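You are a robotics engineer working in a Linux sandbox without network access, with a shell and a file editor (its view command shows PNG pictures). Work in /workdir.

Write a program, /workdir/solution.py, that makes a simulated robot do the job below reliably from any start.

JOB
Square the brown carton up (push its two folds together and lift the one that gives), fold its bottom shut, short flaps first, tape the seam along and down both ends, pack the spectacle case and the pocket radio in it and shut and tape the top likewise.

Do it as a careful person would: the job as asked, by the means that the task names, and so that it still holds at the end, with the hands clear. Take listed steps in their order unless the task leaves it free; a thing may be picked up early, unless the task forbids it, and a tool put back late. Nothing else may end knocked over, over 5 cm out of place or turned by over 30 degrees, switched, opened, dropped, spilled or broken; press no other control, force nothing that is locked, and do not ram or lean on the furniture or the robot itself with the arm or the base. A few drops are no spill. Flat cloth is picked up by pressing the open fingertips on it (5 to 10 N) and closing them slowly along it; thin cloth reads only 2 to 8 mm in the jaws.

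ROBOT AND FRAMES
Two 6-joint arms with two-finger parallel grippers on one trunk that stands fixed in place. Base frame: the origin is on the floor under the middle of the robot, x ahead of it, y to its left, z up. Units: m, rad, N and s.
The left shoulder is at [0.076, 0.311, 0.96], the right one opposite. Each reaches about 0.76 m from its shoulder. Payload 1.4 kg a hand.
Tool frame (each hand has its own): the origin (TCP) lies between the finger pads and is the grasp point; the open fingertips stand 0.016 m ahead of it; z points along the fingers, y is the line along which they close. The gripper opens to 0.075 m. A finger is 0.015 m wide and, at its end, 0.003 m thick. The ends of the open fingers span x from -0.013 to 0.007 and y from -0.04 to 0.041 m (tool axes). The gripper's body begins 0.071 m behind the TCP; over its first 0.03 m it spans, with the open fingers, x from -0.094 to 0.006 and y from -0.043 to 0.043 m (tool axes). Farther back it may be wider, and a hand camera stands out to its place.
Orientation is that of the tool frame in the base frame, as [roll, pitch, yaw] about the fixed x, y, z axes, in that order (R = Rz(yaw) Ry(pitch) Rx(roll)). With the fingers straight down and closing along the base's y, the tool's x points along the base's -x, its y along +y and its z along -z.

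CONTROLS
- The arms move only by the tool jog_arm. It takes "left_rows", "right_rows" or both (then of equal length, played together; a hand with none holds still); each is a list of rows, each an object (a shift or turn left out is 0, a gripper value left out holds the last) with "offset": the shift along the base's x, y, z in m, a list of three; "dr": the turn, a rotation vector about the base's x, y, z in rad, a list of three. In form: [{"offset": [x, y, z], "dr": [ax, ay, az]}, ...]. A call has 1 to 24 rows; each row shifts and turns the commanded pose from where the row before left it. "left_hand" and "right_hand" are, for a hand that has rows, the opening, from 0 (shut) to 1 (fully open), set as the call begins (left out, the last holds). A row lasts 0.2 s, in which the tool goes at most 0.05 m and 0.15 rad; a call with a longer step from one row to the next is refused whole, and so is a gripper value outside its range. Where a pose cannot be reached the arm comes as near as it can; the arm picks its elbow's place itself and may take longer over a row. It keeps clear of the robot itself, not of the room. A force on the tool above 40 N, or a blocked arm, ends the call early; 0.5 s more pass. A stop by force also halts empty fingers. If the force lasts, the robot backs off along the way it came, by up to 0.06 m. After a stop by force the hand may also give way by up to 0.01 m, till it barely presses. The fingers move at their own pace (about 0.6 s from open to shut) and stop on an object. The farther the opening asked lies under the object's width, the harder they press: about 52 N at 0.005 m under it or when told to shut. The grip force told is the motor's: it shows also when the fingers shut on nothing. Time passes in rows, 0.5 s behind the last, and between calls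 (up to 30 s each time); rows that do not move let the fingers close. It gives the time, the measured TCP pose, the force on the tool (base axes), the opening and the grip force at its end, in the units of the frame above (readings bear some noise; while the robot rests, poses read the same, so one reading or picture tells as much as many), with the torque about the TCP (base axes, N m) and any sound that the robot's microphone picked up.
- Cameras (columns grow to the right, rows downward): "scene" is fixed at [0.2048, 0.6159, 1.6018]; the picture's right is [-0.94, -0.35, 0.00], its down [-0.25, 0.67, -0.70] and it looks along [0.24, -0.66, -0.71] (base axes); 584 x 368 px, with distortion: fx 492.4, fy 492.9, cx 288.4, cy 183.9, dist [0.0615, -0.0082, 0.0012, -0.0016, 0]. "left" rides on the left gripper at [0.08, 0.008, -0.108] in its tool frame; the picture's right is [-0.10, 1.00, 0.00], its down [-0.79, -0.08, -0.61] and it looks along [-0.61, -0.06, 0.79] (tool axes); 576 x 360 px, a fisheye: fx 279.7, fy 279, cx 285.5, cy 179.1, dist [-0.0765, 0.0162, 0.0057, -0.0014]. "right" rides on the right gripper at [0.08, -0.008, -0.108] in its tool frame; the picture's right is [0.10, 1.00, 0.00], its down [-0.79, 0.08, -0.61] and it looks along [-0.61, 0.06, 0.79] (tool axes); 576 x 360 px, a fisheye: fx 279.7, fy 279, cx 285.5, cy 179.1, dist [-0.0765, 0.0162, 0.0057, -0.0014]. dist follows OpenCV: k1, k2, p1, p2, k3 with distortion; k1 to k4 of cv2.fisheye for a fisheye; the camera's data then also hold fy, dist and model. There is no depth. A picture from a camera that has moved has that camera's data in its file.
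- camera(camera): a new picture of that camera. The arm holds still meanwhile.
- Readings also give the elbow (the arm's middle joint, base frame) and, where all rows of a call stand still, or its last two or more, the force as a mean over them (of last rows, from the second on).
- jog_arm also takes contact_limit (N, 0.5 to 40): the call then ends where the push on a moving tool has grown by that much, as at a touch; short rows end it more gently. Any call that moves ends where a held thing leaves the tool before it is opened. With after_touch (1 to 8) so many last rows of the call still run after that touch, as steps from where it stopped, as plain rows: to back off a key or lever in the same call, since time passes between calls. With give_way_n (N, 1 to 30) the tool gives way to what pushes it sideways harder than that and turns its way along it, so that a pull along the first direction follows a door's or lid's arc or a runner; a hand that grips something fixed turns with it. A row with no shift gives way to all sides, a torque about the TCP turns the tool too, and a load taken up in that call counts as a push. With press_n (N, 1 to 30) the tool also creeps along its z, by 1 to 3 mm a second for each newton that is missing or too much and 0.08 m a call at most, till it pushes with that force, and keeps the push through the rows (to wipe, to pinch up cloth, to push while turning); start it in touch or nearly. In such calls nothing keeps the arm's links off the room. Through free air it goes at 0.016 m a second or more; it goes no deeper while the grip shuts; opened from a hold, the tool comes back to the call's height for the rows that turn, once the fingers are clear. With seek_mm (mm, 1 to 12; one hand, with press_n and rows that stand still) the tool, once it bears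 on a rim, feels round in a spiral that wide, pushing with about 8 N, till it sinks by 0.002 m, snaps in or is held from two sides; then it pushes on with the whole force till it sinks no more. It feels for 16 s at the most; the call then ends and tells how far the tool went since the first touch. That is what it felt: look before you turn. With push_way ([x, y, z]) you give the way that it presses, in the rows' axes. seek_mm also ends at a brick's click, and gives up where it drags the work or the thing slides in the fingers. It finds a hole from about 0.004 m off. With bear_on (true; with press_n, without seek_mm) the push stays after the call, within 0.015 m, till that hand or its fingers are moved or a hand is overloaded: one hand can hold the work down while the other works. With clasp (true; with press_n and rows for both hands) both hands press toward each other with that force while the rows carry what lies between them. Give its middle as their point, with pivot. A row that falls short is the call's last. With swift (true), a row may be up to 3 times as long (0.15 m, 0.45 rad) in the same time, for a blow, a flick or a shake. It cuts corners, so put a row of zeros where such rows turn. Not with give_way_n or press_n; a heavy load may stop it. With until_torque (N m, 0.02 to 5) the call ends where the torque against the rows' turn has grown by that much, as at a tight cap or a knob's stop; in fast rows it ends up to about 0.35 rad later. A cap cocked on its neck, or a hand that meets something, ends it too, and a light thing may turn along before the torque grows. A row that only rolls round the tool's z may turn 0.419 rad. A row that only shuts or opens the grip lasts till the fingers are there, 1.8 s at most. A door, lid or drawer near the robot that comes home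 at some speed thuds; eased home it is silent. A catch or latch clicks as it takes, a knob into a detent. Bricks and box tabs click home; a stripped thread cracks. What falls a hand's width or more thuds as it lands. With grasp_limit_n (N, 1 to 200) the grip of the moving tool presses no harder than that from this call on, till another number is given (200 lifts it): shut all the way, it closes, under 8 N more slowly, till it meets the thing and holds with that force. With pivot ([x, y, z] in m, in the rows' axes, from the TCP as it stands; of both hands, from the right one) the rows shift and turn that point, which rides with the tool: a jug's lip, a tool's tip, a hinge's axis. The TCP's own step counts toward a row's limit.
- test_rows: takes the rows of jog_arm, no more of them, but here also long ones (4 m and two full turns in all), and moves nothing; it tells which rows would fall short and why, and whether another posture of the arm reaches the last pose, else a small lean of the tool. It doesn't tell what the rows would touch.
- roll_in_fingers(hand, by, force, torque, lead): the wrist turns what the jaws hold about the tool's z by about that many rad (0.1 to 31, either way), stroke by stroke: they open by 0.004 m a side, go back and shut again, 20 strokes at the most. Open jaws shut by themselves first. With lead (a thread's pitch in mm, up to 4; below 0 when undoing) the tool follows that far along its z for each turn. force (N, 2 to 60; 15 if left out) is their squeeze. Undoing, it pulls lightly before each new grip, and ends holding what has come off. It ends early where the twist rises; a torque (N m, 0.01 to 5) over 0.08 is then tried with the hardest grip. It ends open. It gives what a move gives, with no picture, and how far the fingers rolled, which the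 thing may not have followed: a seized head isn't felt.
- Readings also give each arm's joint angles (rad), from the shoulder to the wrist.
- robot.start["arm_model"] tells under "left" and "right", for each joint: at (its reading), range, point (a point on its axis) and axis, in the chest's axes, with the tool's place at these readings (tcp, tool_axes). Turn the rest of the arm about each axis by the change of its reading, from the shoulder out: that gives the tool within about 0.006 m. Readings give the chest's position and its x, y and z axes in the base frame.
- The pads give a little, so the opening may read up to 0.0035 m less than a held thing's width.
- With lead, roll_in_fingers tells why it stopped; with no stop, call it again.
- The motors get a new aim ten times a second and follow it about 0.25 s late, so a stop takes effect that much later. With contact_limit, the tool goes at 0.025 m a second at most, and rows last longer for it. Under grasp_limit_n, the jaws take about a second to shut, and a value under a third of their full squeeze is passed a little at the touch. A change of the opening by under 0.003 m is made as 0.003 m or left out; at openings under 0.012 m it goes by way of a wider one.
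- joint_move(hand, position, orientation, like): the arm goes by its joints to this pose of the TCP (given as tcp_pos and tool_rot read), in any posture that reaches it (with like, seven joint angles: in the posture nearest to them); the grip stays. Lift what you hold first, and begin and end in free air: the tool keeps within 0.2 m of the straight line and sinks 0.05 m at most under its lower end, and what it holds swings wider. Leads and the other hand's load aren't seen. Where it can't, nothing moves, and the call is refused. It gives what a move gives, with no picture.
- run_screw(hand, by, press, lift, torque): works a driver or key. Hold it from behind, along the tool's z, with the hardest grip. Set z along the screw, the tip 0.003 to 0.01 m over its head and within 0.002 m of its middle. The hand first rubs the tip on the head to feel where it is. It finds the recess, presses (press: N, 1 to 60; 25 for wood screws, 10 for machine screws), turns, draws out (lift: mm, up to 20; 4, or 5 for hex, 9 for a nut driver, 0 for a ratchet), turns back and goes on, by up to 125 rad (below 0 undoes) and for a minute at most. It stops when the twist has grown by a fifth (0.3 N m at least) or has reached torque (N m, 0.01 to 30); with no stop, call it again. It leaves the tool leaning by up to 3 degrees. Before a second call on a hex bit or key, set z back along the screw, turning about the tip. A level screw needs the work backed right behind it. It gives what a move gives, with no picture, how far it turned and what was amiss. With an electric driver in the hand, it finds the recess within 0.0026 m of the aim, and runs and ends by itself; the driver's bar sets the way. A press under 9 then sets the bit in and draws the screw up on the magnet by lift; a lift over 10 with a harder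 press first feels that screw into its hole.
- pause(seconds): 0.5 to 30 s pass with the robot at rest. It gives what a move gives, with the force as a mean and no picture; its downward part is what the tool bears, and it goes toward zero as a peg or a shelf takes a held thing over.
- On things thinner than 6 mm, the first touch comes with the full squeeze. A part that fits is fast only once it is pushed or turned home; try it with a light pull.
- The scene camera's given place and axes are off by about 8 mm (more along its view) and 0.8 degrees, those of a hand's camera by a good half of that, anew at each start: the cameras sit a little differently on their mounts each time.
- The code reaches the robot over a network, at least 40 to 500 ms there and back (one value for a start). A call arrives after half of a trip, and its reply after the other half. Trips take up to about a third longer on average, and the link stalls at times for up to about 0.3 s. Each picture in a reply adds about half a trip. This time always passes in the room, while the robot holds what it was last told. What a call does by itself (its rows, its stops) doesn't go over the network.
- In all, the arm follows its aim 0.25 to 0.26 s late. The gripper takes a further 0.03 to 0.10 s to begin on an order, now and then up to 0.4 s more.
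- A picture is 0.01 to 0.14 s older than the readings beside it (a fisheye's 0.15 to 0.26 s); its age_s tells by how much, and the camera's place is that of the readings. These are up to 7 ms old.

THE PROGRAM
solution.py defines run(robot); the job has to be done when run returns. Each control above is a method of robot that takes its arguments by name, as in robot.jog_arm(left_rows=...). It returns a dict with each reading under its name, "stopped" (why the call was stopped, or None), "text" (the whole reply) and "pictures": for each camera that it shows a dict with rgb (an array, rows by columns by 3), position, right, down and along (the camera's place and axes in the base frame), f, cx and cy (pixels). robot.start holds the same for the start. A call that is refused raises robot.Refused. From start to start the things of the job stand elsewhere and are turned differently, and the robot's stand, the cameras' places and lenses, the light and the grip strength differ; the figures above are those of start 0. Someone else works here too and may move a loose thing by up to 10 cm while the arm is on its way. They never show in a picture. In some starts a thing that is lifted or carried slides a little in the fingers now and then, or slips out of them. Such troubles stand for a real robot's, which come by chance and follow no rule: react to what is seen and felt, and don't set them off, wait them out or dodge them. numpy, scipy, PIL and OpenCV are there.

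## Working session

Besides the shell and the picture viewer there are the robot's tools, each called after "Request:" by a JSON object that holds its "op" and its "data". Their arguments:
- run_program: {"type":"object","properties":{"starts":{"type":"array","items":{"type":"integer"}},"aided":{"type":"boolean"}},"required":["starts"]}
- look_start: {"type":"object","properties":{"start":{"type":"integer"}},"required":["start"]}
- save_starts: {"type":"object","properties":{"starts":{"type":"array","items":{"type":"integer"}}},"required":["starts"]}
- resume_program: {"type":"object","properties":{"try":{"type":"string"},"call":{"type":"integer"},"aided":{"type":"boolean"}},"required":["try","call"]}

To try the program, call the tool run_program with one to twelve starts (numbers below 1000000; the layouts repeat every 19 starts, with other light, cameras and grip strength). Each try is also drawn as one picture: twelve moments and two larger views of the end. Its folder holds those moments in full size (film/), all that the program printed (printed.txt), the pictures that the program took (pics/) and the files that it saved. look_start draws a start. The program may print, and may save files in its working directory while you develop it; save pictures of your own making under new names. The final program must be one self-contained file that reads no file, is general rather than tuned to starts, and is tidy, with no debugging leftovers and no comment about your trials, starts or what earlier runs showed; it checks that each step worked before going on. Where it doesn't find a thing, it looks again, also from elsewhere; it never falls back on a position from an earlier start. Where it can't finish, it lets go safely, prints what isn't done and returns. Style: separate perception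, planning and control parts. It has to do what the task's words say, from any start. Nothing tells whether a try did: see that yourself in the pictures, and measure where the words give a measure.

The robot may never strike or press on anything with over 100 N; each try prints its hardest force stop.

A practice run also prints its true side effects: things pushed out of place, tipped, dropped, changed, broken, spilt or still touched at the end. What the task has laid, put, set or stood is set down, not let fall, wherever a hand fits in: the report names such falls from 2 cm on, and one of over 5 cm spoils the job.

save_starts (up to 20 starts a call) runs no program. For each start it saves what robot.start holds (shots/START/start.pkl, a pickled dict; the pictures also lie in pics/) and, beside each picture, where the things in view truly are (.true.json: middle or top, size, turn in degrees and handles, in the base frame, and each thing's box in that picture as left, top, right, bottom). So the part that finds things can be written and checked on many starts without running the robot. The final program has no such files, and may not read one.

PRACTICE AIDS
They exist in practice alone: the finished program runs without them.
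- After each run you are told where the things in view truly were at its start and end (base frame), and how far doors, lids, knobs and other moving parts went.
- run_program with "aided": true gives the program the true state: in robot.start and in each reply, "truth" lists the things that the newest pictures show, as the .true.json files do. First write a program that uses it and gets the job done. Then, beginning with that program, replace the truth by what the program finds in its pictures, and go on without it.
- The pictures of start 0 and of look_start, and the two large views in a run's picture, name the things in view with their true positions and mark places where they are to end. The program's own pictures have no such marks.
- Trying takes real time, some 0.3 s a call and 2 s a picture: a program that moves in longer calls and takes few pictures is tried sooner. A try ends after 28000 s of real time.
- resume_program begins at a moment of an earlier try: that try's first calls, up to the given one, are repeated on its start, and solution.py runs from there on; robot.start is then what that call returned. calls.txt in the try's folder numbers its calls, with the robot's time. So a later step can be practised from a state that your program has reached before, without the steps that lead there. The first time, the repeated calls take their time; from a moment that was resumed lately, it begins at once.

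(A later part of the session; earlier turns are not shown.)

```bash
cd /workdir; cat dev/src/1_geometry* dev/src/2_robot* dev/src/3_things*
```

```text
"""Squares up a flat carton, tapes its bottom shut, packs it and tapes its top shut, with two arms.

Lengths are in metres, forces in newtons; angles are in degrees unless they belong to a joint or a rotation vector.
The parts, in order: geometry, the robot's model, the things' models, perception, planning, control, skills, the job.
"""
from collections import namedtuple
from dataclasses import dataclass, field, replace

import cv2
import numpy as np
from scipy.spatial.transform import Rotation


class Trouble(Exception):
    """A step did not come out as it should."""


class Halted(Trouble):
    """The robot ended a move early."""


# ======================================================================================================================
# Geometry
# ======================================================================================================================
UP = np.array([0.0, 0.0, 1.0])
ZERO = np.zeros(3)
TABLE = 0.735
Box = namedtuple('Box', 'centre axes half')


def norm(v):
    return np.linalg.norm(v, axis=-1)


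def unit(v):
    return np.asarray(v, float) / (norm(v)[..., None] + 1e-12)


def cos(degrees):
    return np.cos(np.radians(degrees))


def sin(degrees):
    return np.sin(np.radians(degrees))


def wrap(degrees, period=360):
    return (degrees + period / 2) % period - period / 2


def heading(degrees):
    return np.array([cos(degrees), sin(degrees), 0.0])


def bearing(v):
    return np.degrees(np.arctan2(v[1], v[0]))


def about(axis, radians):
    """Rotation matrices about the x (0), y (1) or z (2) axis."""
    radians = np.asarray(radians, float)
    i, j = (axis + 1) % 3, (axis + 2) % 3
    m = np.zeros(radians.shape + (3, 3))
    m[..., axis, axis] = 1
    m[..., i, i] = m[..., j, j] = np.cos(radians)
    m[..., j, i] = np.sin(radians)
    m[..., i, j] = -m[..., j, i]
    return m


def yawed(degrees):
    return about(2, np.radians(degrees))


def turned(vector):
    """Rotation matrices of rotation vectors."""
    vector = np.array(vector, float)
    return Rotation.from_rotvec(vector.reshape(-1, 3)).as_matrix().reshape(vector.shape + (3,))


def turn_between(a, b):
    return Rotation.from_matrix(b @ np.swapaxes(a, -1, -2)).as_rotvec()


def frame(z, x):
    """The axes whose z is given and whose x is as near to the given one as can be."""
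    z = unit(z)
    y = unit(np.cross(z, x))
    return np.stack([np.cross(y, z), y, z], -1)


def tool(yaw, tilt, roll=0):
    """Tool axes: fingers down, then rolled about themselves and swung out by tilt toward the heading yaw."""
    return yawed(yaw) @ about(1, -np.radians(tilt)) @ yawed(roll) @ np.diag([-1.0, 1.0, -1.0])


def span(low, high):
    return Box(np.add(low, high) / 2, np.eye(3), np.subtract(high, low) / 2)


def placed(boxes, origin, axes):
    return [Box(origin + axes @ b.centre, axes @ b.axes, b.half) for b in boxes]


def box_distance(points, boxes):
    """Signed distance from each point to the nearest box."""
    nearest = np.full(points.shape[:-1], 9.0)
    for box in boxes:
        d = np.abs((points - box.centre) @ box.axes) - box.half
        nearest = np.minimum(nearest, norm(np.maximum(d, 0)) + np.minimum(d.max(-1), 0))
    return nearest


def plan_distance(a, b):
    """How far two boxes lie apart as seen from above; below 0 by how much they overlap."""
    ways = np.vstack([a.axes.T, b.axes.T]) * [1, 1, 0]
    ways = unit(ways[norm(ways) > 0.5])
    return (np.abs(ways @ (a.centre - b.centre)) - np.abs(ways @ a.axes) @ a.half - np.abs(ways @ b.axes) @ b.half).max()


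def sphere_distance(points, spheres):
    """Distance from each point to the nearest sphere; a sphere is a row x, y, z, radius."""
    centres = spheres[:, :3]
    squares = (points ** 2).sum(-1)[..., None] - 2 * points @ centres.T + (centres ** 2).sum(-1)
    return (np.sqrt(np.maximum(squares, 0)) - spheres[:, 3]).min(-1)


def maximise(score, start, spread, count=64, rounds=8):
    """Cross-entropy search; score takes rows of parameters. Gives the best score and its parameters."""
    rng = np.random.default_rng(0)
    mean, spread = np.array(start, float), np.array(spread, float)
    best = (-np.inf, mean)
    for _ in range(rounds):
        trials = mean + spread * rng.normal(size=(count, len(mean)))
        trials[0] = best[1]
        scores = score(trials)
        elite = np.argsort(-scores)[:count // 8]
        best = (scores[elite[0]], trials[elite[0]])
        mean, spread = trials[elite].mean(0), 0.7 * trials[elite].std(0) + 0.3 * spread
    return best


# ======================================================================================================================
# The robot's model
# ======================================================================================================================
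HANDS = ('left', 'right')
OTHER = {'left': 'right', 'right': 'left'}
SIDES = {'left': -1, 'right': 1}
OPEN = 0.075
TIP = np.array([-0.003, 0.0, 0.016])
TRUNK = span((-0.3, -0.42, 0), (0.15, 0.42, 0.89))


class Arm:
    """Joints: a yaw, three pitches, the wrist's yaw and its roll. At zero the upper arm stands, the rest is level."""
    LOW = np.array([-2.58, -1.536, -1.25, -1.536, -1.5, -2.06])
    HIGH = np.array([2.58, 2.06, 1.483, 1.536, 1.5, 2.06])
    STIFFNESS = np.array([80.0, 80.0, 80.0, 10.0, 10.0, 10.0])
    SHOULDER, UPPER, FORE, WRIST = 0.02, 0.264, np.array([0.245, 0.0, 0.06]), 0.074
    FLANGE = np.array([[0.0, 0.0, 1.0], [0.0, 1.0, 0.0], [-1.0, 0.0, 0.0]])
    TCP = np.array([0.044, 0.0, 0.1663])
    LINK_RADII = np.array([0.036, 0.04, 0.04, 0.045, 0.05])

    def __init__(self, base):
        self.base = np.array(base)

    def chain(self, q):
        """The TCP, the tool's axes, and a point and the direction of each joint's axis."""
        plane = about(2, q[..., 0])
        upper, fore, link = (plane @ about(1, q[..., 1:k].sum(-1)) for k in (2, 3, 4))
        shoulder = self.base + self.SHOULDER * plane[..., 0]
        elbow = shoulder + self.UPPER * upper[..., 2]
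        wrist = elbow + fore @ self.FORE
        flange = wrist + self.WRIST * link[..., 0]
        axes = link @ about(2, q[..., 4]) @ about(0, q[..., 5]) @ self.FLANGE
        points = np.stack([0 * shoulder + self.base, shoulder, elbow, wrist, flange, flange], -2)
        ways = np.stack([plane[..., 2], plane[..., 1], plane[..., 1], plane[..., 1], link[..., 2], axes[..., 2]], -2)
        return flange + axes @ self.TCP, axes, points, ways

    def pose(self, q):
        return self.chain(q)[:2]

    def solve(self, tcp, axes):
        """The joint angles for a pose, and by how much they stay within their ranges."""
        flange = tcp - axes @ self.TCP - self.base
        yaw = np.arctan2(flange[..., 1], flange[..., 0])
        m = about(2, -yaw) @ axes @ self.FLANGE.T
        pitch = np.arctan2(-m[..., 2, 0], m[..., 0, 0])
        out = norm(flange[..., :2]) - self.SHOULDER - self.WRIST * np.cos(pitch)
        up = flange[..., 2] + self.WRIST * np.sin(pitch)
        a, b, c = self.UPPER, norm(self.FORE), np.hypot(out, up)
        bend = np.arccos(np.clip((c * c - a * a - b * b) / (2 * a * b), -1, 1))
        shoulder = np.arctan2(out, up) - np.arctan2(b * np.sin(bend), a + b * np.cos(bend))
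        elbow = bend - np.pi / 2 + np.arctan2(self.FORE[2], self.FORE[0])
        q = np.stack([yaw, shoulder, elbow, wrap(pitch - shoulder - elbow, 2 * np.pi),
                      np.arcsin(np.clip(m[..., 1, 0], -1, 1)), np.arctan2(-m[..., 1, 2], m[..., 1, 1])], -1)
        return q, np.minimum(np.minimum(q - self.LOW, self.HIGH - q).min(-1), 10 * (a + b - c))

    def lead(self, q, at, force):
        """How far the joints' aims must lie ahead of q for the tool's point `at` to push with a force."""
        tcp, axes, points, ways = self.chain(q)
        return np.cross(ways, (tcp + axes @ at)[..., None, :] - points) @ force / self.STIFFNESS

    def spheres(self, q, hand):
        """Spheres round the hand (given in its own frame) and the links, in the base frame."""
        tcp, axes, points, ways = self.chain(q)
        elbow, wrist = points[..., 2, :], points[..., 3, :]
        motor = points[..., 4, :] + 0.055 * ways[..., 4, :]
        links = np.stack([motor] + [wrist + (elbow - wrist) * t for t in np.linspace(0, 1, 4)], -2)
        centres = np.concatenate([tcp[..., None, :] + hand[:, :3] @ np.swapaxes(axes, -1, -2), links], -2)
        radii = np.broadcast_to(np.r_[hand[:, 3], self.LINK_RADII][:, None], centres.shape[:-1] + (1,))
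        return np.concatenate([centres, radii], -1)


ARMS = {'left': Arm((0.06, 0.3, 0.96)), 'right': Arm((0.06, -0.3, 0.96))}


def read_pose(reading, hand):
    return np.array(reading[hand + '_tcp_pos']), Rotation.from_euler('xyz', reading[hand + '_tool_rot']).as_matrix()


def read_joints(reading, hand):
    return ARMS[hand].solve(*read_pose(reading, hand))[0]


def hand_spheres(gap):
    """Spheres that fill the wedge-shaped fingers, the gripper's body and the camera on its stalk."""
    fingers = ((0.0, (-0.022, 0.003), 0.002, 0.003), (-0.02, (-0.043, -0.02, 0.002), 0.005, 0.005),
               (-0.04, (-0.065, -0.035, 0.0), 0.009, 0.008), (-0.058, (-0.083, -0.045, -0.007), 0.015, 0.014))
    spheres = [(x, side * (gap / 2 + y), z, r) for z, xs, y, r in fingers for x in xs for side in (-1, 1)]
    spheres += [(x, y, -0.085, 0.016) for x in (-0.08, -0.045, -0.008) for y in (-0.033, 0, 0.033)]
    spheres += [(-0.044, 0, z, 0.034) for z in (-0.12, -0.15, -0.18)]
    return np.array(spheres + [(0.09, 0, -0.118, 0.018), (0.06, 0, -0.12, 0.008), (0.03, 0, -0.12, 0.008)])


def tip_toward(axes, way):
    """The point of the shut fingertips that first meets a surface lying in that direction."""
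    return TIP + np.array([0.005, 0.002, 0]) * np.clip(way @ axes / 0.25, -1, 1)


def camera_mount(hand):
    """The hand camera's place and its axes (right, down, along) in the tool frame."""
    side = SIDES[hand]
    return np.array([0.08, -0.008 * side, -0.108]), frame([-0.61, 0.06 * side, 0.79], [0.1 * side, 1, 0])


# ======================================================================================================================
# The things' models
# ======================================================================================================================
CARD = 0.0033
HALF_LENGTH, HALF_WIDTH, HALF_HEIGHT, FLAP = 0.11, 0.075, 0.0456, 0.0764
END, SIDE, RIM = HALF_LENGTH + CARD, HALF_WIDTH + CARD, HALF_HEIGHT + CARD
LEFT, RIGHT, NEAR, FAR = range(4)
OUTWARD = np.array([(-1.0, 0, 0), (1.0, 0, 0), (0, -1.0, 0), (0, 1.0, 0)])
HINGE_HEIGHT = np.array([0.0416, 0.0416, HALF_HEIGHT, HALF_HEIGHT])


@dataclass(frozen=True)
class Thing:
    """Something on the table. It is made of boxes (`parts`) with rounded edges and shows in one `colour`.

    `leeway` is how far each of its parameters may be off. `probes` are points in its own level frame, each set with
    the colour that it shows.
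    """
    x: float
    y: float
    yaw: float

    rounding = 0.0
    leeway = (0.05, 0.05, 20.0)

    @property
    def place(self):
        return np.array([self.x, self.y, 0.0])

    @property
    def along(self):
        return heading(self.yaw)

    @property
    def across(self):
        return heading(self.yaw + 90)

    @property
    def axes(self):
        return yawed(self.yaw)

    def at(self, place, yaw):
        return replace(self, x=place[0], y=place[1], yaw=yaw)

    def toward(self, other, share):
        return self.at(self.place + share * (other.place - self.place), self.yaw + share * (other.yaw - self.yaw))

    def apart(self, other):
        """How far the other lies from this one, a degree of turn counting as two millimetres."""
        return np.hypot(norm(other.place - self.place), 0.002 * (other.yaw - self.yaw))

    def varied(self, by):
        return replace(self, x=self.x + by[0], y=self.y + by[1], yaw=self.yaw + by[2])

    def hull(self):
        return self.parts()


def lattice(xs, ys, z):
    return np.array([(x, y, z) for x in xs for y in ys])


def ring(half_x, half_y, z):
    return np.vstack([lattice(np.linspace(-half_x, half_x, 7), (-half_y, half_y), z),
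                      lattice((-half_x, half_x), np.linspace(-half_y, half_y, 6)[1:-1], z)])


@dataclass(frozen=True)
class Carton(Thing):
    """The carton, standing or lying on a long wall with one mouth toward the robot.

    Its x axis runs along it to the right, its z axis out of the upper (or near) mouth. `corner` is the angle between
    its walls, `flaps` are the angles by which the flaps of that mouth are folded in, `shut` tells of the other mouth.
    """
    lying: bool = True
    corner: float = 90.0
    flaps: tuple = (0.0, 0.0, 0.0, 0.0)
    shut: bool = False

    name, colour = 'carton', 'brown'

    @property
    def leeway(self):
        corner = 0.1 if self.shut else 12.0 if self.lying and self.corner > 6 else 2.0
        return (0.05, 0.05, 20.0, corner) + (1.0 if self.lying else 10.0,) * 4

    def varied(self, by):
        return replace(super().varied(by), corner=self.corner + by[3], flaps=tuple(np.add(self.flaps, by[4:])))

    def probes(self):
        corners = lattice((-0.85, 0, 0.85), (-0.88, 0, 0.88), 0)
        return [(np.vstack([b.centre + corners * b.half @ b.axes.T for b in self.at(ZERO, 0).parts()]), 'brown')]

    @property
    def axes(self):
        return yawed(self.yaw) @ about(0, np.pi / 2 * self.lying)

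    @property
    def depth(self):
        """From the middle to the lower (or far) end."""
        return RIM if self.shut else HALF_HEIGHT + FLAP

    @property
    def centre(self):
        standing = CARD + HALF_WIDTH * sin(self.corner) if self.lying else self.depth
        return self.place + (TABLE + standing) * UP

    @property
    def top(self):
        return self.centre + RIM * UP

    def folded(self, angles):
        """The carton with some of its flaps, given by wall, at other angles."""
        return replace(self, flaps=tuple(angles.get(wall, angle) for wall, angle in enumerate(self.flaps)))

    def hinge(self, wall):
        """The middle of a wall's inner face and that face's outward normal, in the carton's own frame."""
        slant = np.array([cos(self.corner), sin(self.corner), 0.0])
        if wall in (NEAR, FAR):
            return OUTWARD[wall][1] * HALF_WIDTH * slant, OUTWARD[wall]
        return OUTWARD[wall] * HALF_LENGTH, OUTWARD[wall][0] * np.cross(slant, UP)

    def flap(self, wall, angle, mouth=1):
        """A flap's hinge, its direction from there and its outer face's normal, in the carton's own frame."""
        middle, out = self.hinge(wall)
        way = mouth * UP * cos(angle) - out * sin(angle)
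        return middle + mouth * HINGE_HEIGHT[wall] * UP, way, out * cos(angle) + mouth * UP * sin(angle)

    def on_flap(self, wall, angle, reach, side=0.0):
        """A point on a flap's outer face, `reach` from the hinge and `side` along it, and the face's normal."""
        hinge, way, normal = self.flap(wall, angle)
        point = hinge + reach * way + CARD * normal + side * np.array([wall >= NEAR, wall < NEAR, 0])
        return self.centre + self.axes @ point, self.axes @ normal

    def own_parts(self):
        """For each wall: the wall, its upper flap and its lower one."""
        boxes = []
        for wall in range(4):
            middle, out = self.hinge(wall)
            half = HALF_WIDTH if wall < NEAR else HALF_LENGTH
            boxes.append(Box(middle + out * CARD / 2, frame(out, UP), np.array([HINGE_HEIGHT[wall], half, CARD / 2])))
            for mouth, angle in ((1, self.flaps[wall]), (-1, 90 * self.shut)):
                hinge, way, normal = self.flap(wall, angle, mouth)
                boxes.append(Box(hinge + way * FLAP / 2 + normal * CARD / 2, frame(normal, way),
                                 np.array([FLAP / 2, half - 0.002, CARD / 2])))
        return boxes

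    def parts(self):
        return placed(self.own_parts(), self.centre, self.axes)

    def hull(self):
        rise = HALF_HEIGHT + CARD + FLAP * max(cos(min(self.flaps)), 0)
        half = np.array([END + HALF_WIDTH * abs(cos(self.corner)), HALF_WIDTH * sin(self.corner) + CARD,
                         (rise + self.depth) / 2])
        return placed([Box((rise - self.depth) / 2 * UP, np.eye(3), half)], self.centre, self.axes)


@dataclass(frozen=True)
class Item(Thing):
    """A block-shaped thing that stands on a surface at height `base`; its x axis is its long one."""
    base: float = TABLE + 0.004
    lean: float = 0.0

    WEIGHT, MASS_CENTRE = 1.2, ZERO

    @property
    def centre(self):
        return self.place + (self.base + self.half[2]) * UP

    @property
    def axes(self):
        return yawed(self.yaw) @ about(0, np.radians(self.lean))

    @classmethod
    def own_spheres(cls):
        length, width, height = cls.half
        radius = min(width, height)
        corners = np.vstack([lattice(np.linspace(-1, 1, 4), (-1, 1), z) for z in (-1, 1)]) * np.subtract(cls.half, radius)
        return np.unique(np.column_stack([corners, np.full(len(corners), radius)]), axis=0)

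    @classmethod
    def own_parts(cls):
        return [Box(ZERO, np.eye(3), np.array(cls.half))]

    def parts(self):
        return placed(self.own_parts(), self.centre, self.axes)

    def probes(self):
        top = lattice(np.linspace(-0.88, 0.88, 9), (-0.6, 0, 0.6), 2) * self.half
        return [(top + (self.base - 0.4 * self.rounding) * UP, self.colour)]


class Case(Item):
    name, colour, half, rounding, width = 'spectacle case', 'red', (0.075, 0.026, 0.018), 0.0115, 0.052


class Radio(Item):
    name, colour, half, rounding, width = 'pocket radio', 'blue', (0.05, 0.015, 0.0285), 0.004, 0.03


class Tray(Thing):
    name = 'tray'

    def parts(self):
        return [Box(self.place + (TABLE + 0.007) * UP, yawed(self.yaw), np.array([0.11, 0.08, 0.007]))]

    def probes(self):
        return [(ring(0.103, 0.073, TABLE + 0.01), 'dark'), (ring(0.123, 0.093, TABLE + 0.005), 'table')]


class Leaflet(Thing):
    """The folded sheet that stands behind the work like a tent; its origin is the middle of its front foot."""
    name = 'leaflet'

    def parts(self):
        face = Box(np.array([0, 0.052, TABLE + 0.131]), about(0, np.radians(-20)), np.array([0.21, 0.004, 0.141]))
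        return placed([face, span((-0.21, 0.09, TABLE), (0.21, 0.193, TABLE + 0.265))], self.place, yawed(self.yaw))

    def probes(self):
        def on_face(xs, rises):
            return np.array([(x, 0.364 * rise, TABLE + rise) for x in xs for rise in rises])

        margin = [on_face(np.linspace(-0.2, 0.2, 11), [0.008]), on_face((-0.202, 0.202), np.linspace(0.03, 0.24, 6))]
        drawings = on_face(np.add.outer((-0.145, -0.045, 0.055, 0.155), (-0.01, 0.01)).ravel(), (0.055, 0.07, 0.16, 0.175))
        beside = [lattice(np.linspace(-0.2, 0.2, 11), [-0.015], TABLE), lattice((-0.23, 0.23), (0, 0.04, 0.08), TABLE)]
        return [(np.vstack(margin), 'paper'), (drawings, 'brown'), (np.vstack(beside), 'worktop')]


class Gun(Thing):
    """The tape gun on its side. Its origin is where it is gripped, its x axis runs along the handle to the roller."""
    name, colour, rounding, width = 'tape gun', 'bright', 0.001, 0.022

    HEIGHT, WEIGHT = 0.021, 5.0
    ROLL, ROLL_RADIUS = np.array([0.111, 0.027, 0.009]), 0.053
    ROLLER, ROLLER_RADIUS = np.array([0.216, -0.032, 0.008]), 0.012
    MASS_CENTRE = np.array([0.085, 0.018, 0.008])
    HANDLE = span((-0.079, -0.011, -0.007), (0.043, 0.011, 0.023))
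    RUN = Box(np.array([0.184, 0.003, 0.008]), yawed(-62), np.array([0.054, 0.0012, 0.024]))

    @property
    def centre(self):
        return self.place + (TABLE + self.HEIGHT) * UP

    @classmethod
    def own_parts(cls):
        """The handle, the tape's run to the roller, and the roll as a twelve-sided prism."""
        half = np.array([cls.ROLL_RADIUS * 0.983, cls.ROLL_RADIUS * 0.263 + 0.002, 0.026])
        return [cls.HANDLE, cls.RUN] + [Box(cls.ROLL, yawed(a), half) for a in range(0, 180, 30)]

    @classmethod
    def own_spheres(cls):
        spheres = [(x, 0, z, 0.014) for x in (-0.068, -0.035, 0, 0.035) for z in (-0.004, 0.02)]
        spheres += [(*(cls.ROLL + 0.028 * heading(a)), 0.031) for a in range(0, 360, 60)]
        nose = ((0.216, -0.032), (0.193, -0.012), (0.17, -0.002))
        return np.array(spheres + [(x, y, z, 0.013) for x, y in nose for z in (-0.009, 0.025)])

    def parts(self):
        return placed(self.own_parts(), self.centre, self.axes)

    def probes(self):
        top = self.ROLL + (TABLE + self.HEIGHT + 0.026) * UP
        circle = np.array([heading(a) for a in range(0, 360, 30)])
        handle = lattice(np.linspace(-0.072, 0.036, 8), (-0.005, 0.005), TABLE + self.HEIGHT + 0.018)
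        return [(np.vstack([handle, top + 0.022 * circle]), 'red'), (top + 0.044 * circle, 'brown')]

    def hull(self):
        body = [self.HANDLE, Box(self.ROLL, np.eye(3), np.array([0.05, 0.05, 0.029])),
                span((0.14, -0.044, -0.021), (0.228, 0.01, 0.035))]
        return placed(body, self.centre, self.axes)


class Held:
    """A kind of thing between fingers that close along its y axis. It can slide there, and pivot about that axis."""
    leeway = (0.015, 0.004, 0.008, 1.5, 10.0, 1.5)

    def __init__(self, kind, centre, axes):
        self.kind, self.centre, self.axes = kind, centre, axes
        self.colour, self.rounding = kind.colour, kind.rounding

    def varied(self, by):
        return Held(self.kind, self.centre + self.axes @ by[:3], self.axes @ turned(np.radians(by[3:])))

    def parts(self):
        return placed(self.kind.own_parts(), self.centre, self.axes)


class World:
    """What is known of the table: the things on it by name, the x of its front edge, and the places to be kept free.

    After a move that may have failed, a thing has other states in which it may be, until it is seen again.
    """

    def __init__(self):
        self.things, self.otherwise, self.front, self.reserved = {}, {}, None, []

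    @property
    def carton(self):
        return self.things[Carton.name]

    def put(self, thing, *otherwise):
        self.things[thing.name], self.otherwise[thing.name] = thing, otherwise

    def obstacles(self, *without):
        return [box for name, thing in self.things.items() if name not in without for box in thing.hull()]

    def surroundings(self, *without):
        """All obstacles but the carton."""
        return self.obstacles(Carton.name, *without)
```

```bash
cd /workdir; cat dev/src/4_*
```

```text
# ======================================================================================================================
# Perception
# ======================================================================================================================
def ramp(value, low, high):
    return np.clip((value - low) / (high - low), 0, 1).astype(np.float32)


class View:
    """A picture, sorted into colours, with its camera. `error` is the shift and turn of the camera from its reading.

    `joints` are those read at the arm that carries the camera, `robot` is spheres round both arms.
    """

    def __init__(self, name, picture, joints, robot, tint):
        self.name, self.lens, self.joints = name, picture, joints
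        self.read_place = np.array(picture['position'], float)
        self.read_axes = frame(np.array(picture['along'], float), np.array(picture['right'], float))
        self.error = np.zeros(6)
        red, green, blue = np.moveaxis(np.log(cv2.GaussianBlur(np.float32(picture['rgb']), (0, 0), 0.7) + 4), -1, 0)
        features = np.stack([red - blue, (red + blue) / 2 - green, green], -1)
        self.tint = self.table_tint(features) if tint is None else tint
        warmth, redness, light = np.moveaxis(features - self.tint, -1, 0)
        is_red, smooth = ramp(redness, 0.1, 0.35), cv2.GaussianBlur(warmth, (0, 0), 1.5)
        brown, blue = ramp(warmth, 0.3, 0.7) * (1 - is_red), ramp(warmth, -0.15, -0.55)
        table = ramp(np.abs(smooth), 0.15, 0.09) * ramp(light, -0.9, -0.6) * (1 - is_red)
        grey = np.clip(1 - table - brown - blue - is_red, 0, 1)
        paper = ramp(smooth, 0.08, 0.16) * ramp(warmth, 0.65, 0.5) * ramp(light, -0.25, 0.05)
        self.colours = {'red': is_red, 'blue': blue, 'brown': brown, 'table': table, 'worktop': table + brown,
                        'warmth': np.float32(warmth), 'paper': paper,
                        'bright': np.maximum(ramp(warmth, 0.5, 1.0), is_red), 'dark': grey * ramp(light, -0.1, -0.4)}
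        rows, columns = np.indices(red.shape)
        within = np.hypot(columns - picture['cx'], rows - picture['cy']) < (278 if name in HANDS else np.inf)
        self.colours['seen'] = cv2.erode(np.float32(within), np.ones((5, 5)), borderValue=0)
        self.colours['clear'] = self.colours['seen'] * (1 - self.shadow_of(robot) * np.float32(grey > 0.4))

    def shadow_of(self, spheres):
        """Where in the picture the spheres may be, given a wide margin."""
        mask = np.zeros(self.lens['rgb'].shape[:2], np.float32)
        rays, radii = spheres[:, :3] - self.read_place, 1.35 * spheres[:, 3] + 0.01
        ahead = (norm(rays) > radii + 0.04) & (unit(rays) @ self.read_axes[:, 2] > 0.35)
        sizes = 1.15 * self.lens['f'] * radii / norm(rays)
        for (column, row), size in zip(self.project(spheres[ahead, :3]), sizes[ahead]):
            cv2.circle(mask, (int(column), int(row)), int(size), 1, -1)
        return mask

    def table_tint(self, features):
        """The features of the table top: of the cooler part of what is seen in front of the robot."""
        x, y = np.meshgrid(np.linspace(0.36, 0.7, 40), np.linspace(-0.7, 0.3, 90))
        seen = sample(features, self.project(np.stack([x, y, 0 * x + TABLE], -1))).reshape(-1, 3)
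        seen = seen[(seen[:, 2] > np.log(50)) & (seen[:, 0] > -0.5)]
        return np.median(seen[seen[:, 0] < np.percentile(seen[:, 0], 8) + 0.08], 0)

    @property
    def place(self):
        return self.read_place + self.error[:3]

    def project(self, points, error=None):
        error = self.error if error is None else error
        ray = (points - self.read_place - error[:3]) @ (turned(error[3:]) @ self.read_axes)
        k, off = self.lens['dist'], norm(ray[..., :2]) + 1e-9
        if self.lens['model'] == 'fisheye':
            angle = np.arctan2(off, ray[..., 2])
            flat = ray[..., :2] * (angle * np.polyval([*k[3::-1], 1], angle ** 2) / off)[..., None]
        else:
            flat = ray[..., :2] / np.maximum(ray[..., 2:], 0.01)
            square = (flat ** 2).sum(-1, keepdims=True)
            decentring = np.array([k[3], k[2]])
            flat = flat * (np.polyval([k[4], k[1], k[0], 1], square) + 2 * (flat @ decentring)[..., None])
            flat = flat + square * decentring
        return flat * [self.lens['f'], self.lens['fy']] + [self.lens['cx'], self.lens['cy']]

    def shade(self, colour, pixels):
        return sample(self.colours[colour], pixels)

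    def hits(self, points, boxes, share=np.inf):
        """Whether the rays toward the points meet a box, within that share of the way to the points."""
        hit = np.zeros(points.shape[:-1], bool)
        for box in boxes:
            start, way = (self.place - box.centre) @ box.axes, (points - self.place) @ box.axes + 1e-12
            a, b = (box.half - start) / way, (-box.half - start) / way
            enter, leave = np.minimum(a, b).max(-1), np.maximum(a, b).min(-1)
            hit |= (enter < leave) & (leave > 0) & (enter < share)
        return hit


def sample(image, pixels):
    pixels = np.asarray(pixels, np.float32)
    flat = np.zeros((-(-pixels.size // 2048) * 1024, 2), np.float32)
    flat[:pixels.size // 2] = pixels.reshape(-1, 2)
    if not len(flat):
        return np.zeros(pixels.shape[:-1] + image.shape[2:])
    values = cv2.remap(image, flat.reshape(-1, 1024, 2), None, cv2.INTER_LINEAR).reshape(len(flat), -1)
    return values[:pixels.size // 2].reshape(pixels.shape[:-1] + image.shape[2:])


def core_of(thing):
    """The boxes that give the thing's shape when they are padded by its rounding."""
    return [Box(box.centre, box.axes, box.half - thing.rounding) for box in thing.parts()]


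def edge_marks(boxes):
    """Points along the boxes' edges, as the number of the box, the place in it (-1 to 1) and the edge's axis."""
    marks = []
    for number, box in enumerate(boxes):
        for axis in range(3):
            count = int(box.half[axis] / 0.004)
            for a, b in ((-1, -1), (-1, 1), (1, -1), (1, 1)):
                marks += [(number, *np.roll([(2 * i + 1) / count - 1, a, b], axis), axis) for i in range(count)]
    marks = np.array(marks)
    return marks[:, 0].astype(int), marks[:, 1:4], marks[:, 4].astype(int)


def mark_points(boxes, numbers, places):
    centres, axes, halves = (np.array(part)[numbers] for part in zip(*boxes))
    return centres + np.einsum('nij,nj->ni', axes, halves * places)


Match = namedtuple('Match', 'marks normals pixels sought')


def match_outline(view, thing, marks, screens, reach):
    """Seeks the thing's outline within `reach` pixels of where the model puts it; the boxes `screens` may hide it."""
    boxes, (numbers, places, edges) = core_of(thing), marks
    points = mark_points(boxes, numbers, places)
    ways = np.array([box.axes for box in boxes])[numbers, :, edges]
    aside = unit(np.cross(ways, points - view.place)) * norm(points - view.place)[:, None] / view.lens['f']
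    aside *= np.where(view.hits(points + 0.3 * aside, boxes), -1, 1)[:, None]
    hit = view.hits(points + np.array([0.3, 2.5, 6, -2.0])[:, None, None] * aside, boxes)
    core, points = view.project(points), points + thing.rounding * unit(aside)
    pixels = view.project(points)
    chosen = np.flatnonzero(~hit[:3].any(0) & hit[3] & (view.shade('seen', pixels) > 0.5))
    chosen = chosen[~view.hits(points[chosen] + 3 * aside[chosen], screens, 0.98)]
    points, pixels, aside = points[chosen], pixels[chosen], aside[chosen]
    normals = unit(view.project(points + 0.001 * ways[chosen]) - pixels) @ np.array([[0, 1.0], [-1, 0]])
    normals *= np.sign(((view.project(points + aside) - pixels) * normals).sum(-1))[:, None]
    steps = np.arange(-reach - 3, reach + 4)
    profile = view.shade(thing.colour, pixels[:, None] + steps[:, None] * normals[:, None])
    windows = np.lib.stride_tricks.sliding_window_view(profile, 7, axis=1)
    fall = windows @ np.array([1, 1, 1, 0, -1, -1, -1]) / 3
    best = np.argmax(fall - 0.25 * np.abs(steps[3:-3]) / reach, axis=1)
    window, fall = windows[np.arange(len(best)), best], fall[np.arange(len(best)), best]
    drops = np.maximum(-np.diff(window), 0) + 1e-6
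    offset = best - reach + drops @ np.arange(-2.5, 3) / drops.sum(-1)
    found = pixels + offset[:, None] * normals
    beyond = found + 4 * normals
    clear = view.shade('clear', beyond) > 0.5
    good = (fall > 0.45) & clear
    return Match(chosen[good], normals[good], (found - pixels + core[chosen])[good], clear.sum())


def mount_shift(hand, views):
    """How far the hand's camera sits off its nominal place, in the tool frame, told by where it sees the open tips."""
    place, axes = camera_mount(hand)
    view, dark = views[0], np.min([view.colours['dark'] for view in views], 0)
    wedge = np.array([(0.002, 0.001, 0.016), (0.002, 0.003, 0.016), (-0.012, 0.004, 0.016), (0.004, 0.001, -0.01),
                      (-0.036, 0.001, -0.01), (-0.036, 0.01, -0.01), (0.004, 0.01, -0.01)])

    def pixels(points, shift=ZERO):
        return view.project(view.place + (points - place - shift) @ axes @ view.read_axes.T)

    slopes, offsets = [np.eye(3) / 0.004], [ZERO]
    for side in (-1, 1):
        finger = (wedge + [0, OPEN / 2, 0]) * [1, side, 1]
        left, top = np.round(pixels(finger[0])).astype(int) - [16, 10]
        outline = cv2.convexHull(np.round((pixels(finger) - [left, top]) * 16).astype(np.int32))
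        pattern = cv2.fillConvexPoly(np.zeros((36, 33), np.uint8), outline, 255, cv2.LINE_AA, 4).astype(np.float32)
        likeness = cv2.matchTemplate(dark[top - 24:top + 60, left - 26:left + 59], pattern, cv2.TM_CCOEFF_NORMED)
        _, best, _, found = cv2.minMaxLoc(likeness)
        if 0.8 < best < 0.995:
            slopes.append(np.array([pixels(finger[0], step) - pixels(finger[0]) for step in np.eye(3) / 1e3]).T * 1e3)
            offsets.append(np.subtract(found, [26, 24]))
    return np.linalg.lstsq(np.vstack(slopes), np.concatenate(offsets), rcond=None)[0]


def likeness(views, probes, poses):
    """For rows of x, y and yaw: how well the probes show their colours, from -0.5 to 1, summed over the views."""
    total = 0
    for points, colour in probes:
        world = points @ np.swapaxes(yawed(poses[:, 2]), 1, 2) + (poses * [1, 1, 0])[:, None]
        for view in views:
            pixels = view.project(world)
            total = total + (1.5 * view.shade(colour, pixels) - 0.5 * view.shade('clear', pixels)).sum(-1)
    return total / sum(len(points) for points, _ in probes)


def search(views, thing, spread):
    """Where about the views show the thing, given the spread of its x, y and yaw; and how well they show it there."""
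    probes, start = thing.probes(), np.array([thing.x, thing.y, thing.yaw])
    poses = start + np.array(spread) * np.random.default_rng(0).uniform(-1, 1, (int(300 + 2e4 * spread[0]), 3))
    poses[0] = start
    scores = likeness(views, probes, poses)
    tops = [maximise(lambda p: likeness(views, probes, p), poses[k], [0.02, 0.02, 12], 48, 6)
            for k in np.argsort(-scores)[:3]]
    score, pose = max(tops, key=lambda top: top[0])
    return (thing.at(pose, pose[2]), score) if score > 1.04 * scores[0] + 0.02 else (thing, scores[0])


def align(view, things):
    """Turns a camera that is not calibrated yet until it roughly sees the things where they are."""
    start = view.error.copy()

    def score(turn):
        view.error = start + np.r_[ZERO, turn]
        return sum(likeness([view], probes, pose)[0] for probes, pose in placed_probes) - 5 * turn @ turn

    placed_probes = [(thing.probes(), np.array([[thing.x, thing.y, thing.yaw]])) for thing in things]
    score(maximise(lambda turns: np.array([score(turn) for turn in turns]), ZERO, [0.035] * 3, 40, 5)[1])


def front_edge(views):
    """The x at which the table's colour begins."""
    xs = np.arange(0.12, 0.5, 0.004)
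    points = lattice(xs, np.linspace(-0.5, 0.1, 40), TABLE).reshape(len(xs), -1, 3)
    cover = sum(view.shade('worktop', view.project(points)).mean(1) for view in views)
    return xs[4 + np.argmax(np.convolve(cover, [1, 1, 1, 1, 0, -1, -1, -1, -1], 'valid'))]


def taped_spots(views, carton):
    """For spots along a shut carton's seam: whether they are in view, and whether tape lies on both flaps there."""
    own = lattice(np.linspace(-0.098, 0.098, 11), (-0.058, 0.058, -0.007, 0.007), RIM)
    points, seen, taped = (carton.centre + own @ carton.axes.T).reshape(-1, 4, 3), False, False
    for view in views:
        pixels = view.project(points)
        warmth = view.shade('warmth', pixels)
        open_view = ((view.shade('brown', pixels) > 0.3) & (view.shade('clear', pixels) > 0.5)).all(1)
        open_view &= unit(view.place - points[:, 0])[:, 2] > 0.3
        seen, taped = seen | open_view, taped | open_view & (warmth[:, 2:].min(1) - warmth[:, :2].mean(1) > 0.2)
    return seen, taped


Sighting = namedtuple('Sighting', 'thing agreement doubt lesson')


class Calibration:
    """What the pictures have told of the errors of the readings.

    The state holds, for each arm, the offsets of its six joints and a shift, then the scene camera's shift and turn.
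    """
    ARM_SPREAD = [0.01, 0.02, 0.025, 0.05, 0.03, 0.04, 0.004, 0.004, 0.004]
    SPREAD = np.array(2 * ARM_SPREAD + [0.01] * 3 + [0.012] * 3)
    WOBBLE = np.array([0.002] * 3 + [0.007] * 3)

    def __init__(self):
        self.state, self.covariance = np.zeros(24), np.diag(self.SPREAD ** 2)
        self.mount = {hand: ZERO for hand in HANDS}

    def offsets(self, hand):
        return np.split(self.state[9 * HANDS.index(hand):][:9], [6])

    def camera_errors(self, view, states):
        if view.name not in HANDS:
            return states[:, 18:]
        arm, own = ARMS[view.name], states[:, 9 * HANDS.index(view.name):]
        (tcp, axes), (true_tcp, true_axes) = arm.pose(view.joints), arm.pose(view.joints + own[:, :6])
        place = true_tcp + own[:, 6:9] + true_axes @ ((view.read_place - tcp) @ axes + self.mount[view.name])
        return np.hstack([place - view.read_place, turn_between(axes, true_axes)])

    def correct(self, view):
        view.error = self.camera_errors(view, self.state[None])[0]
        return view

    def fit(self, views, things, screens, reaches=(10, 7, 5, 3, 3)):
        """Fits things and cameras to the outlines together. Gives the sightings."""
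        spreads = [self.WOBBLE * (1 if view.name in HANDS else 0.1) for view in views] + [t.leeway for t in things]
        ends = np.cumsum([24] + [len(spread) for spread in spreads])
        slots = [slice(a, b) for a, b in zip(ends, ends[1:])]
        prior = np.diag(np.r_[np.zeros(24), np.concatenate(spreads) ** -2.0])
        prior[:24, :24] = np.linalg.inv(self.covariance)
        marks = [edge_marks(core_of(thing)) for thing in things]
        x = np.zeros(ends[-1])
        for view, slot in zip(views, slots):
            x[slot] = view.error - self.camera_errors(view, self.state[None])[0]
        for reach in reaches:
            fitted = [thing.varied(x[slot]) for thing, slot in zip(things, slots[len(views):])]
            slopes, misses, sizes, owners, sought = self.linearise(views, fitted, marks, screens, slots, x, reach)
            step = 0 * x
            for _ in range(4):
                weights = 1 / (1 + ((misses + slopes @ step) / (reach / 3)) ** 2) / sizes ** 2
                information = slopes.T @ (slopes * weights[:, None]) + prior
                step = -np.linalg.solve(information, slopes.T @ (weights * misses) + prior @ x)
            x, misses = x + step, misses + slopes @ step
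        covariance = np.linalg.inv(information)
        lesson, sightings = (self.state + x[:24], covariance[:24, :24]), []
        for number, (thing, slot) in enumerate(zip(things, slots[len(views):])):
            agreement = np.sum((owners == number) & (np.abs(misses) < 1.5 + 0.3 * sizes)) / (sought[number] + 4)
            doubt = np.sqrt(np.trace(covariance[slot, slot][:2, :2]))
            sightings.append(Sighting(thing.varied(x[slot]), agreement, doubt, lesson))
        return sightings

    def learn(self, sighting):
        """Keeps what a sighting tells of the errors, if the model and the pictures agree well."""
        if sighting.agreement > 0.7:
            self.state, covariance = sighting.lesson
            self.covariance = 0.97 * covariance + 0.03 * np.diag(self.SPREAD ** 2) / 4

    def linearise(self, views, things, marks, screens, slots, x, reach):
        """For all outline points that are found: the slopes of their misses, the misses, their scatter and owners."""
        rows, sought = [], np.zeros(len(things))
        shapes = [[core_of(thing.varied(step * 1e-3)) for step in np.diag(thing.leeway)] for thing in things]
        for view, view_slot in zip(views, slots):
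            errors = self.camera_errors(view, self.state + x[:24] + np.vstack([np.zeros(24), 1e-5 * np.eye(24)]))
            view.error = errors[0] + x[view_slot]
            for number, (thing, (numbers, places, _), slot) in enumerate(zip(things, marks, slots[len(views):])):
                others = screens + [box for other in things if other is not thing for box in other.hull()]
                match = match_outline(view, thing, marks[number], others, reach)
                sought[number] += match.sought

                def miss(boxes, error=0):
                    points = mark_points(boxes, numbers[match.marks], places[match.marks])
                    return ((view.project(points, view.error + error) - match.pixels) * match.normals).sum(-1)

                core = core_of(thing)
                here, slopes = miss(core), np.zeros((len(match.marks), len(x)))
                slopes[:, view_slot] = np.array([miss(core, step) - here for step in 1e-5 * np.eye(6)]).T / 1e-5
                slopes[:, :24] = slopes[:, view_slot] @ (errors[1:] - errors[0]).T / 1e-5
                slopes[:, slot] = np.array([miss(boxes) - here for boxes in shapes[number]]).T * 1e3 / thing.leeway
                size = 2 * np.hypot(0.6, 0.001 * view.lens['f'] / norm(thing.centre - view.place))
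                rows.append((slopes, here, 0 * here + size, 0 * here + number))
        return *(np.concatenate(part) for part in zip(*rows)), sought
```

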